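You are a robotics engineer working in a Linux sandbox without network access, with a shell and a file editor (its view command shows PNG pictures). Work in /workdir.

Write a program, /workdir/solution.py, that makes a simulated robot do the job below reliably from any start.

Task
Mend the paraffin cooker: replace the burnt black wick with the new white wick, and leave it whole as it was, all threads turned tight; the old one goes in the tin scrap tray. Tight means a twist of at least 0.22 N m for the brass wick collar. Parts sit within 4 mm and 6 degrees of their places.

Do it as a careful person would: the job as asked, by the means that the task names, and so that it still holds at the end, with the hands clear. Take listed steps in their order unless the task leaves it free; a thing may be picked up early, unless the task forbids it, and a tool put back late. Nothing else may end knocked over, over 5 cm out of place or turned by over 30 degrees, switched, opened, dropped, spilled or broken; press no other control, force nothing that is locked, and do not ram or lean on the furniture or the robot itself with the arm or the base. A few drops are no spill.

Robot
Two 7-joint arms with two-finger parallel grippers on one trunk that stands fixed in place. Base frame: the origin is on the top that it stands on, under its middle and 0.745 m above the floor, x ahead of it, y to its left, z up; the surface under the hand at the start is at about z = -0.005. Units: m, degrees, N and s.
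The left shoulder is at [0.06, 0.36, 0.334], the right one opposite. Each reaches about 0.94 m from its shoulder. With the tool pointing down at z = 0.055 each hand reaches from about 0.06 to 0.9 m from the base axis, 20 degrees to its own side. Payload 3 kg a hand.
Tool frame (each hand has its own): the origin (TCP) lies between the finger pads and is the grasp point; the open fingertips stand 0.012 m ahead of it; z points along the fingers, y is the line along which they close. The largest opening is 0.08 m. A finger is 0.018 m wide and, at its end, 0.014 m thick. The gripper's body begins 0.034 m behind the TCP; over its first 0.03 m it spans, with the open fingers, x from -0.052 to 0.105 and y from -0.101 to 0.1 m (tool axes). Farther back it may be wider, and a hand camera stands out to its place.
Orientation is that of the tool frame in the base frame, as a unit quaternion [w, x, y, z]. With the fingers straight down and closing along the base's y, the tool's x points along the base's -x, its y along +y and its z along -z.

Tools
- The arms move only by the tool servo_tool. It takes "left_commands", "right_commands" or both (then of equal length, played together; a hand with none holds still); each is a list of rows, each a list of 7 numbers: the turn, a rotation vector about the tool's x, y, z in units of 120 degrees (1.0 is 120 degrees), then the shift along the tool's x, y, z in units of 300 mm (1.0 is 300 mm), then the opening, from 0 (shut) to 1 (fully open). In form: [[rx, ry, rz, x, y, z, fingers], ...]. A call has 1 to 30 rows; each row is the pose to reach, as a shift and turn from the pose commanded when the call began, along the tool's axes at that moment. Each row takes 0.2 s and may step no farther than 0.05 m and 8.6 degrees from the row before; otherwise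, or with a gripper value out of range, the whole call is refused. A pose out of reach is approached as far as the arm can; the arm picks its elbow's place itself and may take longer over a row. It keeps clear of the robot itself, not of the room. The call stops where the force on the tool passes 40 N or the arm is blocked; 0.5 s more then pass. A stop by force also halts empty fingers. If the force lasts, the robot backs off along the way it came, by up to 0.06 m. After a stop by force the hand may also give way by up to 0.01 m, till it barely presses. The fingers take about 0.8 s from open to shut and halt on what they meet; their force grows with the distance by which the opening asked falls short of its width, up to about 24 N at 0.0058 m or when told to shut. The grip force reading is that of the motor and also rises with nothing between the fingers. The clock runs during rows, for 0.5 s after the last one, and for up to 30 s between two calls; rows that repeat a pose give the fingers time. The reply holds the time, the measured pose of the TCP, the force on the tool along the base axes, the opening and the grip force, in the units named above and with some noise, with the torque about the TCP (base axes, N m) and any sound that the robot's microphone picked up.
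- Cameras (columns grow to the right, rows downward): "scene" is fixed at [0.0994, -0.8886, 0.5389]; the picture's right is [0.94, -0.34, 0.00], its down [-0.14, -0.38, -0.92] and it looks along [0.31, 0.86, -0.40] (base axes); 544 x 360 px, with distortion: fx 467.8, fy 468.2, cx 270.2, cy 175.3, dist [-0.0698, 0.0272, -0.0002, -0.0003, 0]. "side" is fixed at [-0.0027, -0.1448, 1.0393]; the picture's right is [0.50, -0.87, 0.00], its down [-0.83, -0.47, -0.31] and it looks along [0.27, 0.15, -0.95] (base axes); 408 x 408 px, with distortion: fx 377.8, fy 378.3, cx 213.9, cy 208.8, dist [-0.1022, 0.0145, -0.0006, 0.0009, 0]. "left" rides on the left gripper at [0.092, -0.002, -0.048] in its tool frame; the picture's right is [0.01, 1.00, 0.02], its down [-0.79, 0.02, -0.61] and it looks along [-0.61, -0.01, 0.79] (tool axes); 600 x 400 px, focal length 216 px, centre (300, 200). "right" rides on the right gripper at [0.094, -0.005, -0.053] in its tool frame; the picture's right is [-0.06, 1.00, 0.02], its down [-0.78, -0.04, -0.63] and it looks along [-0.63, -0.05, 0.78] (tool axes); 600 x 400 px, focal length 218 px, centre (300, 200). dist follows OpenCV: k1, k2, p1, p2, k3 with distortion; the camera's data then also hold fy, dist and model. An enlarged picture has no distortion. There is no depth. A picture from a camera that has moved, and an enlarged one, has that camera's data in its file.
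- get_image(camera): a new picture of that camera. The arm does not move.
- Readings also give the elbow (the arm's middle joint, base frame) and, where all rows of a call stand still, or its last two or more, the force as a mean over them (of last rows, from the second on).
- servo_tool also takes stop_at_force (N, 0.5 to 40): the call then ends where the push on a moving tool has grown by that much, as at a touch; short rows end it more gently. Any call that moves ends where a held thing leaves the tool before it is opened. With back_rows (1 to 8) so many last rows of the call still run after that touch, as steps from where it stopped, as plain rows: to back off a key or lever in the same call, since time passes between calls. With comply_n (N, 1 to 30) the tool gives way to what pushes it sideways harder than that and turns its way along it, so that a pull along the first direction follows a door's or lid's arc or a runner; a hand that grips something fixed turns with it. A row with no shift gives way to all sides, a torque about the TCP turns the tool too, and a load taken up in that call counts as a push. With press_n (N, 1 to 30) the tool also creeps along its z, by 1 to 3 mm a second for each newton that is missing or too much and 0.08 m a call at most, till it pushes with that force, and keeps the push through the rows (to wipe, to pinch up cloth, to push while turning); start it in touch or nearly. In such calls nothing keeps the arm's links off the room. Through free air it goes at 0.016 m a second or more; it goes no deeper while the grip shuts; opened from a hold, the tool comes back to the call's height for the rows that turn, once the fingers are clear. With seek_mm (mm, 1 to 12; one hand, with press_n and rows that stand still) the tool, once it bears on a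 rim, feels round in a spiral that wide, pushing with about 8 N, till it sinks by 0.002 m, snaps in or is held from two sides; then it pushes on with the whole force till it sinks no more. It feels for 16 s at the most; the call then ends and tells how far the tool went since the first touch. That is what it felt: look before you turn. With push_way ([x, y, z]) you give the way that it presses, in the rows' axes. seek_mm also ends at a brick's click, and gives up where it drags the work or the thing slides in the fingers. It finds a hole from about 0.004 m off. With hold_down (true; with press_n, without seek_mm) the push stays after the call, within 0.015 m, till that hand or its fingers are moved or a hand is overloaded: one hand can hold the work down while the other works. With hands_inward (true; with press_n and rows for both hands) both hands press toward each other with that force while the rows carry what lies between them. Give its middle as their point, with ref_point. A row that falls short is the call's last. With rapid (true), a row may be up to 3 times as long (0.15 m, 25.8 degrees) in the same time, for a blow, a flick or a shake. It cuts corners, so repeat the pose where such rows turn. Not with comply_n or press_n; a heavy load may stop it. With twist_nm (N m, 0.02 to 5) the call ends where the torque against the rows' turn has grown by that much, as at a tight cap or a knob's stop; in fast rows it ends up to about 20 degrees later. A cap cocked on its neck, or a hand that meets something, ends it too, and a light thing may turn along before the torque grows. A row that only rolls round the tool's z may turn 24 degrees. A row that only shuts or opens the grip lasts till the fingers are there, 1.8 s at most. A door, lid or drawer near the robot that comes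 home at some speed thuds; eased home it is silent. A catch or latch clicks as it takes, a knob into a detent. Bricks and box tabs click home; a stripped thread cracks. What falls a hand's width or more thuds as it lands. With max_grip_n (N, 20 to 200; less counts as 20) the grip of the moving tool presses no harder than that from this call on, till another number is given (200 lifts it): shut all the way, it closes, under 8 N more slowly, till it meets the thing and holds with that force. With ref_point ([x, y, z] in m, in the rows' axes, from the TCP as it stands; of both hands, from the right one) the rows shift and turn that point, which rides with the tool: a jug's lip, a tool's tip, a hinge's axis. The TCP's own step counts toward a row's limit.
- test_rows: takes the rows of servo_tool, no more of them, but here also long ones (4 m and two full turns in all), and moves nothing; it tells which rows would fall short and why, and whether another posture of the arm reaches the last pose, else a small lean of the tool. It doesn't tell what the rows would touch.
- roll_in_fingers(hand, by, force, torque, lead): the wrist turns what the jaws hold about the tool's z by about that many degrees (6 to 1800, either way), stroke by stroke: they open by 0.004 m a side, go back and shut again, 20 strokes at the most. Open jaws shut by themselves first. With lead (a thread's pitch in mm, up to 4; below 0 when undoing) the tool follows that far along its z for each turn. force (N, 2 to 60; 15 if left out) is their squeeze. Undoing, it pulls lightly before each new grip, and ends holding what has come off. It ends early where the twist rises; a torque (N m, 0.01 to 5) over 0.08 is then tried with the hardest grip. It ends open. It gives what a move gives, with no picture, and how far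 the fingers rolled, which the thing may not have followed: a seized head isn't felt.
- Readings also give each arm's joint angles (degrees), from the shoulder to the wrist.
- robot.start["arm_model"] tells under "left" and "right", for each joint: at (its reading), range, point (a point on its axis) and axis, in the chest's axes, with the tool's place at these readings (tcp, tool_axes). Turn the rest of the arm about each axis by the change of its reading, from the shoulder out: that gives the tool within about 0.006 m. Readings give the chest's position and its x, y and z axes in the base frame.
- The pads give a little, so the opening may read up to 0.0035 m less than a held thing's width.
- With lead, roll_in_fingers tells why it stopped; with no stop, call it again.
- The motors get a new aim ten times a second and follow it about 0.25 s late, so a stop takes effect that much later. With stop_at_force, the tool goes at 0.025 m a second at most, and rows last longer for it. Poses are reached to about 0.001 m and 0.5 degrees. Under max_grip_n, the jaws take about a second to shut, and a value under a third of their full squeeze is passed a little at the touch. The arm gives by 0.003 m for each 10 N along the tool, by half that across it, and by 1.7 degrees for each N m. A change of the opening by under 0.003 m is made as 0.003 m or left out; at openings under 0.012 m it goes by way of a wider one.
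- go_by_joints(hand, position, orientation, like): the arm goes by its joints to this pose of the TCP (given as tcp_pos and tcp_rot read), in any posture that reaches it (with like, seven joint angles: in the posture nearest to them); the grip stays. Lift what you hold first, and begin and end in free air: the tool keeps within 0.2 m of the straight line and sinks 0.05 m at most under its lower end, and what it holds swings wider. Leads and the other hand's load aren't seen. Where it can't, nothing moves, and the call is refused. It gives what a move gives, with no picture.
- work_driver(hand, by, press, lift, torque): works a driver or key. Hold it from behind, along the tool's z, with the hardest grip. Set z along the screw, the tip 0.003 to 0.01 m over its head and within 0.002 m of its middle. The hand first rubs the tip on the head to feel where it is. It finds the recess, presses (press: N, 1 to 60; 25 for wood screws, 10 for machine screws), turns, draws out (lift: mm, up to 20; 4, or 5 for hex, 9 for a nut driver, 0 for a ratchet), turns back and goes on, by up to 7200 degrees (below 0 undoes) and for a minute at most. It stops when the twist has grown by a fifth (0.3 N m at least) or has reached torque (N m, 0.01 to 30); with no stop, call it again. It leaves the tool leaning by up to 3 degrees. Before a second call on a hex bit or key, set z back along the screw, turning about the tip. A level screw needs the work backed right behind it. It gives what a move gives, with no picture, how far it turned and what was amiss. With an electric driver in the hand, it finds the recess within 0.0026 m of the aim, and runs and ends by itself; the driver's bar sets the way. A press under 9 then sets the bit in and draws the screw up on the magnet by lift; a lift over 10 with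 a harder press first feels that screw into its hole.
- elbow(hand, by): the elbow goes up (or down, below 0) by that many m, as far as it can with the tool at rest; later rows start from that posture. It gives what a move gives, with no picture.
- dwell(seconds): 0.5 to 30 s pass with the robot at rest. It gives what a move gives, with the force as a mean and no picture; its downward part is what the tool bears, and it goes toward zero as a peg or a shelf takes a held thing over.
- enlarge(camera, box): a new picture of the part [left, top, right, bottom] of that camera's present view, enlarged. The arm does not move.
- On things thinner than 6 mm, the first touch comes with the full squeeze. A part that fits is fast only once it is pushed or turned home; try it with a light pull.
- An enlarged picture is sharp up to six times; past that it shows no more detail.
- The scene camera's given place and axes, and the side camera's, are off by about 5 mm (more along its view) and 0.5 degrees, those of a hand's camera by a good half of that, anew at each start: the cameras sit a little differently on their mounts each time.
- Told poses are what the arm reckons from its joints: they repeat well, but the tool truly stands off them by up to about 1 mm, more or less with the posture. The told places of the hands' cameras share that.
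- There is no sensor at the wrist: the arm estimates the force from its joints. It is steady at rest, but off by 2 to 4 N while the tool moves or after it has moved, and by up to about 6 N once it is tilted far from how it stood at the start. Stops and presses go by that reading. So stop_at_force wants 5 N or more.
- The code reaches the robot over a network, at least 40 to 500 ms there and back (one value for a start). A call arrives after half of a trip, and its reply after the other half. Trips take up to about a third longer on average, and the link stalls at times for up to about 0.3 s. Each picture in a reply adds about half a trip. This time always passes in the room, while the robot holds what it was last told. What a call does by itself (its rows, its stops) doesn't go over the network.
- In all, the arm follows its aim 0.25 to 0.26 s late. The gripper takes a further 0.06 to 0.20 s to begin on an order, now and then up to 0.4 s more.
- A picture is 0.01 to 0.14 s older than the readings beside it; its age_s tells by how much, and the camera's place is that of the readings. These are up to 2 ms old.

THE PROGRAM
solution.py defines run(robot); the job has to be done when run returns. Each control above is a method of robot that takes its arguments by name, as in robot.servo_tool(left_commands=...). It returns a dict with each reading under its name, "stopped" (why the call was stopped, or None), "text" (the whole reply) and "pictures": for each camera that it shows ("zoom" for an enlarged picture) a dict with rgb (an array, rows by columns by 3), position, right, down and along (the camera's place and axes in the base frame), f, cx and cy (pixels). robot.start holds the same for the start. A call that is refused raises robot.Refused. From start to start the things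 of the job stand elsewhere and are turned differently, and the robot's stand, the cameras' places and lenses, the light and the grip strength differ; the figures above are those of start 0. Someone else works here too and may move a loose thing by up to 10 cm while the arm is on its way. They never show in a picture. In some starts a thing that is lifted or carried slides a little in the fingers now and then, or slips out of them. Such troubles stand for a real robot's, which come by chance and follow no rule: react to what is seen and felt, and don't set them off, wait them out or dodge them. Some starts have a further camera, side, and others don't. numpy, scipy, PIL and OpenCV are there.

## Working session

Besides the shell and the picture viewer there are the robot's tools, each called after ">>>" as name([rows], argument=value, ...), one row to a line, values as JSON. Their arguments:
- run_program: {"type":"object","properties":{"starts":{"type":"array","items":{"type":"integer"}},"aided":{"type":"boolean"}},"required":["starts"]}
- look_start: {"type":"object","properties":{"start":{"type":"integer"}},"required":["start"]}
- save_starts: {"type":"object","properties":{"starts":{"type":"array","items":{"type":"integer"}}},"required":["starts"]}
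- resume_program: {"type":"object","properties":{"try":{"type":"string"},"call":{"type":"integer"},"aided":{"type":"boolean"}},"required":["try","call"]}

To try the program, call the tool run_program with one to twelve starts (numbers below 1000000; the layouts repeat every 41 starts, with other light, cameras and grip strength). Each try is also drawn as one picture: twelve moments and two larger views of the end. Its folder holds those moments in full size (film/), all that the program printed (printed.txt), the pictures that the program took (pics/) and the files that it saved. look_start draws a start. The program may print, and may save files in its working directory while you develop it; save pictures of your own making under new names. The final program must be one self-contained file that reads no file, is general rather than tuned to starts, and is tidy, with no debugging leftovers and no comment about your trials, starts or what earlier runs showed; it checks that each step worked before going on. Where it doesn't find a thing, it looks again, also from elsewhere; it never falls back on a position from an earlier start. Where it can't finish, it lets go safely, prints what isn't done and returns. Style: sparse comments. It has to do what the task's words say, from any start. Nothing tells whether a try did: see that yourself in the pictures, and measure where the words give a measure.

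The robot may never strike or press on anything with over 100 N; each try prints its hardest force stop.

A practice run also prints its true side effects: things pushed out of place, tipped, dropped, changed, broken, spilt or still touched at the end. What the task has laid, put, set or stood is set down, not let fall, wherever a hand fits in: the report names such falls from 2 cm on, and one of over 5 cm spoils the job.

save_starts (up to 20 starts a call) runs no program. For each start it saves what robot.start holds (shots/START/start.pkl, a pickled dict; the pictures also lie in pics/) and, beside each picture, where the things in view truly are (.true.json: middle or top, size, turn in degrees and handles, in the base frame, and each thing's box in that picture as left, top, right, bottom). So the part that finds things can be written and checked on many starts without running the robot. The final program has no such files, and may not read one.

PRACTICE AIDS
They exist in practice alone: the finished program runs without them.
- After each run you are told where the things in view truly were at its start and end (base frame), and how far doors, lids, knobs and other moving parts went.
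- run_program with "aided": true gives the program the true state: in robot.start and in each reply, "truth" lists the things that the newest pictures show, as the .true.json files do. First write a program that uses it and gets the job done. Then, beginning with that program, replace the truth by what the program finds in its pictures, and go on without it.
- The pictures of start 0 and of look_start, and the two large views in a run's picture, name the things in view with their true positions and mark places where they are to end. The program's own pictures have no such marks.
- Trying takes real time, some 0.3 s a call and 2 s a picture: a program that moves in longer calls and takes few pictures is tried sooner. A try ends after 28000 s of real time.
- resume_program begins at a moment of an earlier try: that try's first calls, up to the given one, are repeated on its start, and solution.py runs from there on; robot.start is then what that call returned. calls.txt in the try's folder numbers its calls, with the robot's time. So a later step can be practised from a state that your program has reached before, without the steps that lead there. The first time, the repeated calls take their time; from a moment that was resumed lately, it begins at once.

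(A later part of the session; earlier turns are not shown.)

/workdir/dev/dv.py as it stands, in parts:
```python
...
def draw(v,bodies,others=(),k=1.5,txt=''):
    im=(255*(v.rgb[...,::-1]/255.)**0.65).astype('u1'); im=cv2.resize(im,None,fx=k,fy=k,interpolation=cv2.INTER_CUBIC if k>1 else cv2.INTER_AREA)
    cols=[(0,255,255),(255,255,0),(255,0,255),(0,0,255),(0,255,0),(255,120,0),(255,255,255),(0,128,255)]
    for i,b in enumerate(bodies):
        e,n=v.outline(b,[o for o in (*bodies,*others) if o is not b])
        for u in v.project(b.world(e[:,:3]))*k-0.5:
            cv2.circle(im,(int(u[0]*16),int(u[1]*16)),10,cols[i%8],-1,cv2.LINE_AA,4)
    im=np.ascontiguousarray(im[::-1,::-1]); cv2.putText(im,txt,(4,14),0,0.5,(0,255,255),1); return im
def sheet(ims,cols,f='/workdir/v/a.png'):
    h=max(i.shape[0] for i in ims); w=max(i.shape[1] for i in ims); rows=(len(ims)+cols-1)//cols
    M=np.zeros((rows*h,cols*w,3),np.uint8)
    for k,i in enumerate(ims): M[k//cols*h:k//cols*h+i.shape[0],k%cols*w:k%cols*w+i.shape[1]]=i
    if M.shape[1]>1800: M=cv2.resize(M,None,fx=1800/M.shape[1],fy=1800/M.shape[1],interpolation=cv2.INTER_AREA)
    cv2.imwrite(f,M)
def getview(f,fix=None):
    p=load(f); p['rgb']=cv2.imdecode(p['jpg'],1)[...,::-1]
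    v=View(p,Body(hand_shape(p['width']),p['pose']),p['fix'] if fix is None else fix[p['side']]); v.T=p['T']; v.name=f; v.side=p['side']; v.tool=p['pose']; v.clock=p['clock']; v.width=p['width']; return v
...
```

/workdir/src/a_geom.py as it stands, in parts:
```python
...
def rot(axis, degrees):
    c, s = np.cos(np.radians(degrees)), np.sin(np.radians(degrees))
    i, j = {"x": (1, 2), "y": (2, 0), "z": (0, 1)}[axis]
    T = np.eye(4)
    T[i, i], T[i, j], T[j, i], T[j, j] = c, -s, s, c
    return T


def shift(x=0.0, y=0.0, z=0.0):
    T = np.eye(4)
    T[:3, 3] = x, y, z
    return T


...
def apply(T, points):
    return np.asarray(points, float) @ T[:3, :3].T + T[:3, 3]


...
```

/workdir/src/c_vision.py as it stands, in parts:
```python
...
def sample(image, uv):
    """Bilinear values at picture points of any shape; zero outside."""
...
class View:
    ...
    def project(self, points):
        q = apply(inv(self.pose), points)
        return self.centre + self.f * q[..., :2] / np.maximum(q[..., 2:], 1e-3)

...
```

View /workdir/v/a.png

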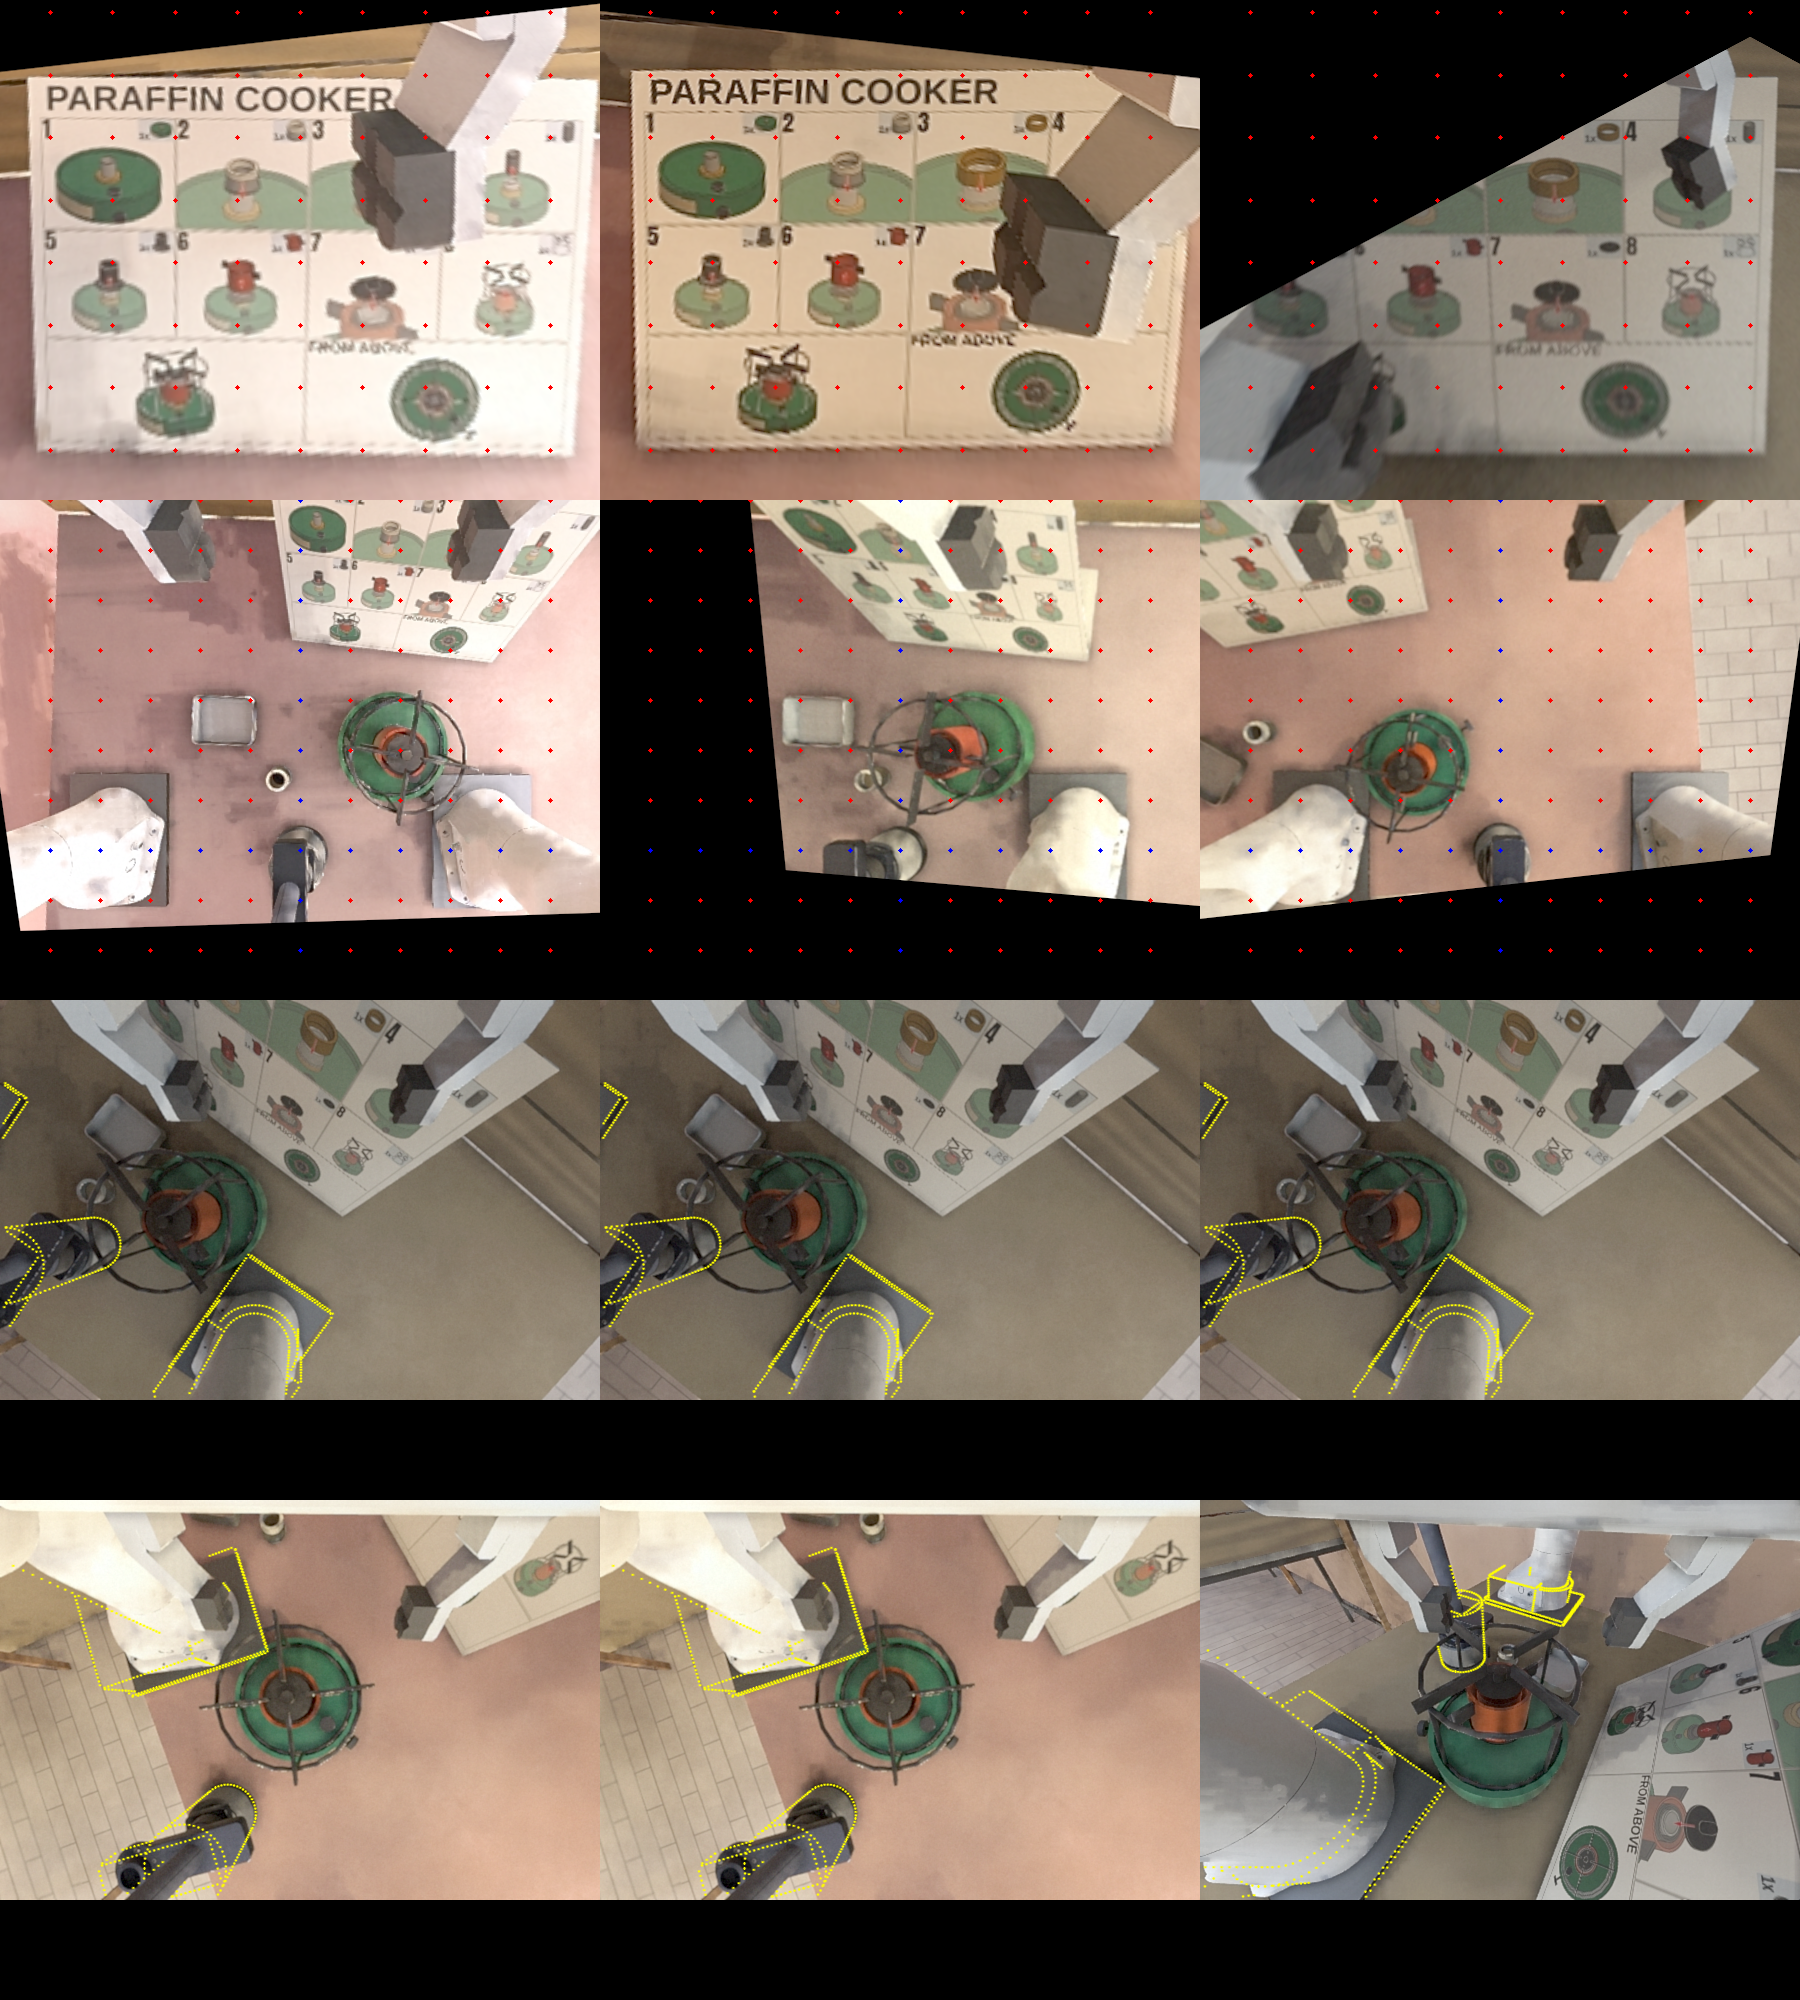

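```bash
cd /workdir/dev && python3 - <<'EOF'
from dv import *
ims=[]
def warp(v,T,xs,ys):
    P=apply(T,np.dstack([*np.meshgrid(xs,ys),np.zeros((len(ys),len(xs)))]))
    im=sample(v.rgb[...,::-1].copy(),v.project(P)); return (255*(im/255.)**0.65).astype('u1')
for d,i in(('013_start48',3),('013_start103',3),('013_start93',6)):
    v=getview('/workdir/runs/%s/v%03d.pkl'%(d,i)); t=v.T['paraffin cooker leaflet']; k=t['size'][0]/0.42
    T=shift(*t['centre'][:2],t['foot_top_z'][0])@rot('z',t['yaw'])@shift(0,-t['size'][1]/2,0.002)@rot('x',62)
    im=warp(v,T,np.arange(-300,300)*k*0.0008,np.arange(420,-30,-1)*k*0.0008)
    for a in range(-200,201,50):
        for b in range(0,351,50): cv2.circle(im,(int(300+a/0.8),int(420-b/0.8)),2,(0,0,255),-1)
    ims.append(im)
for f in ('/workdir/runs/005_start15/l4_2.png','/workdir/runs/003_start3/wz.png'):
    ims.append(cv2.imread(f)[::-1,::-1])
v=getview('/workdir/runs/012_start41/v008.pkl'); ims.append(draw(v,[],k=3)[:400,500:1100])
sheet(ims,3)
EOF
```

```text
(no output)
```

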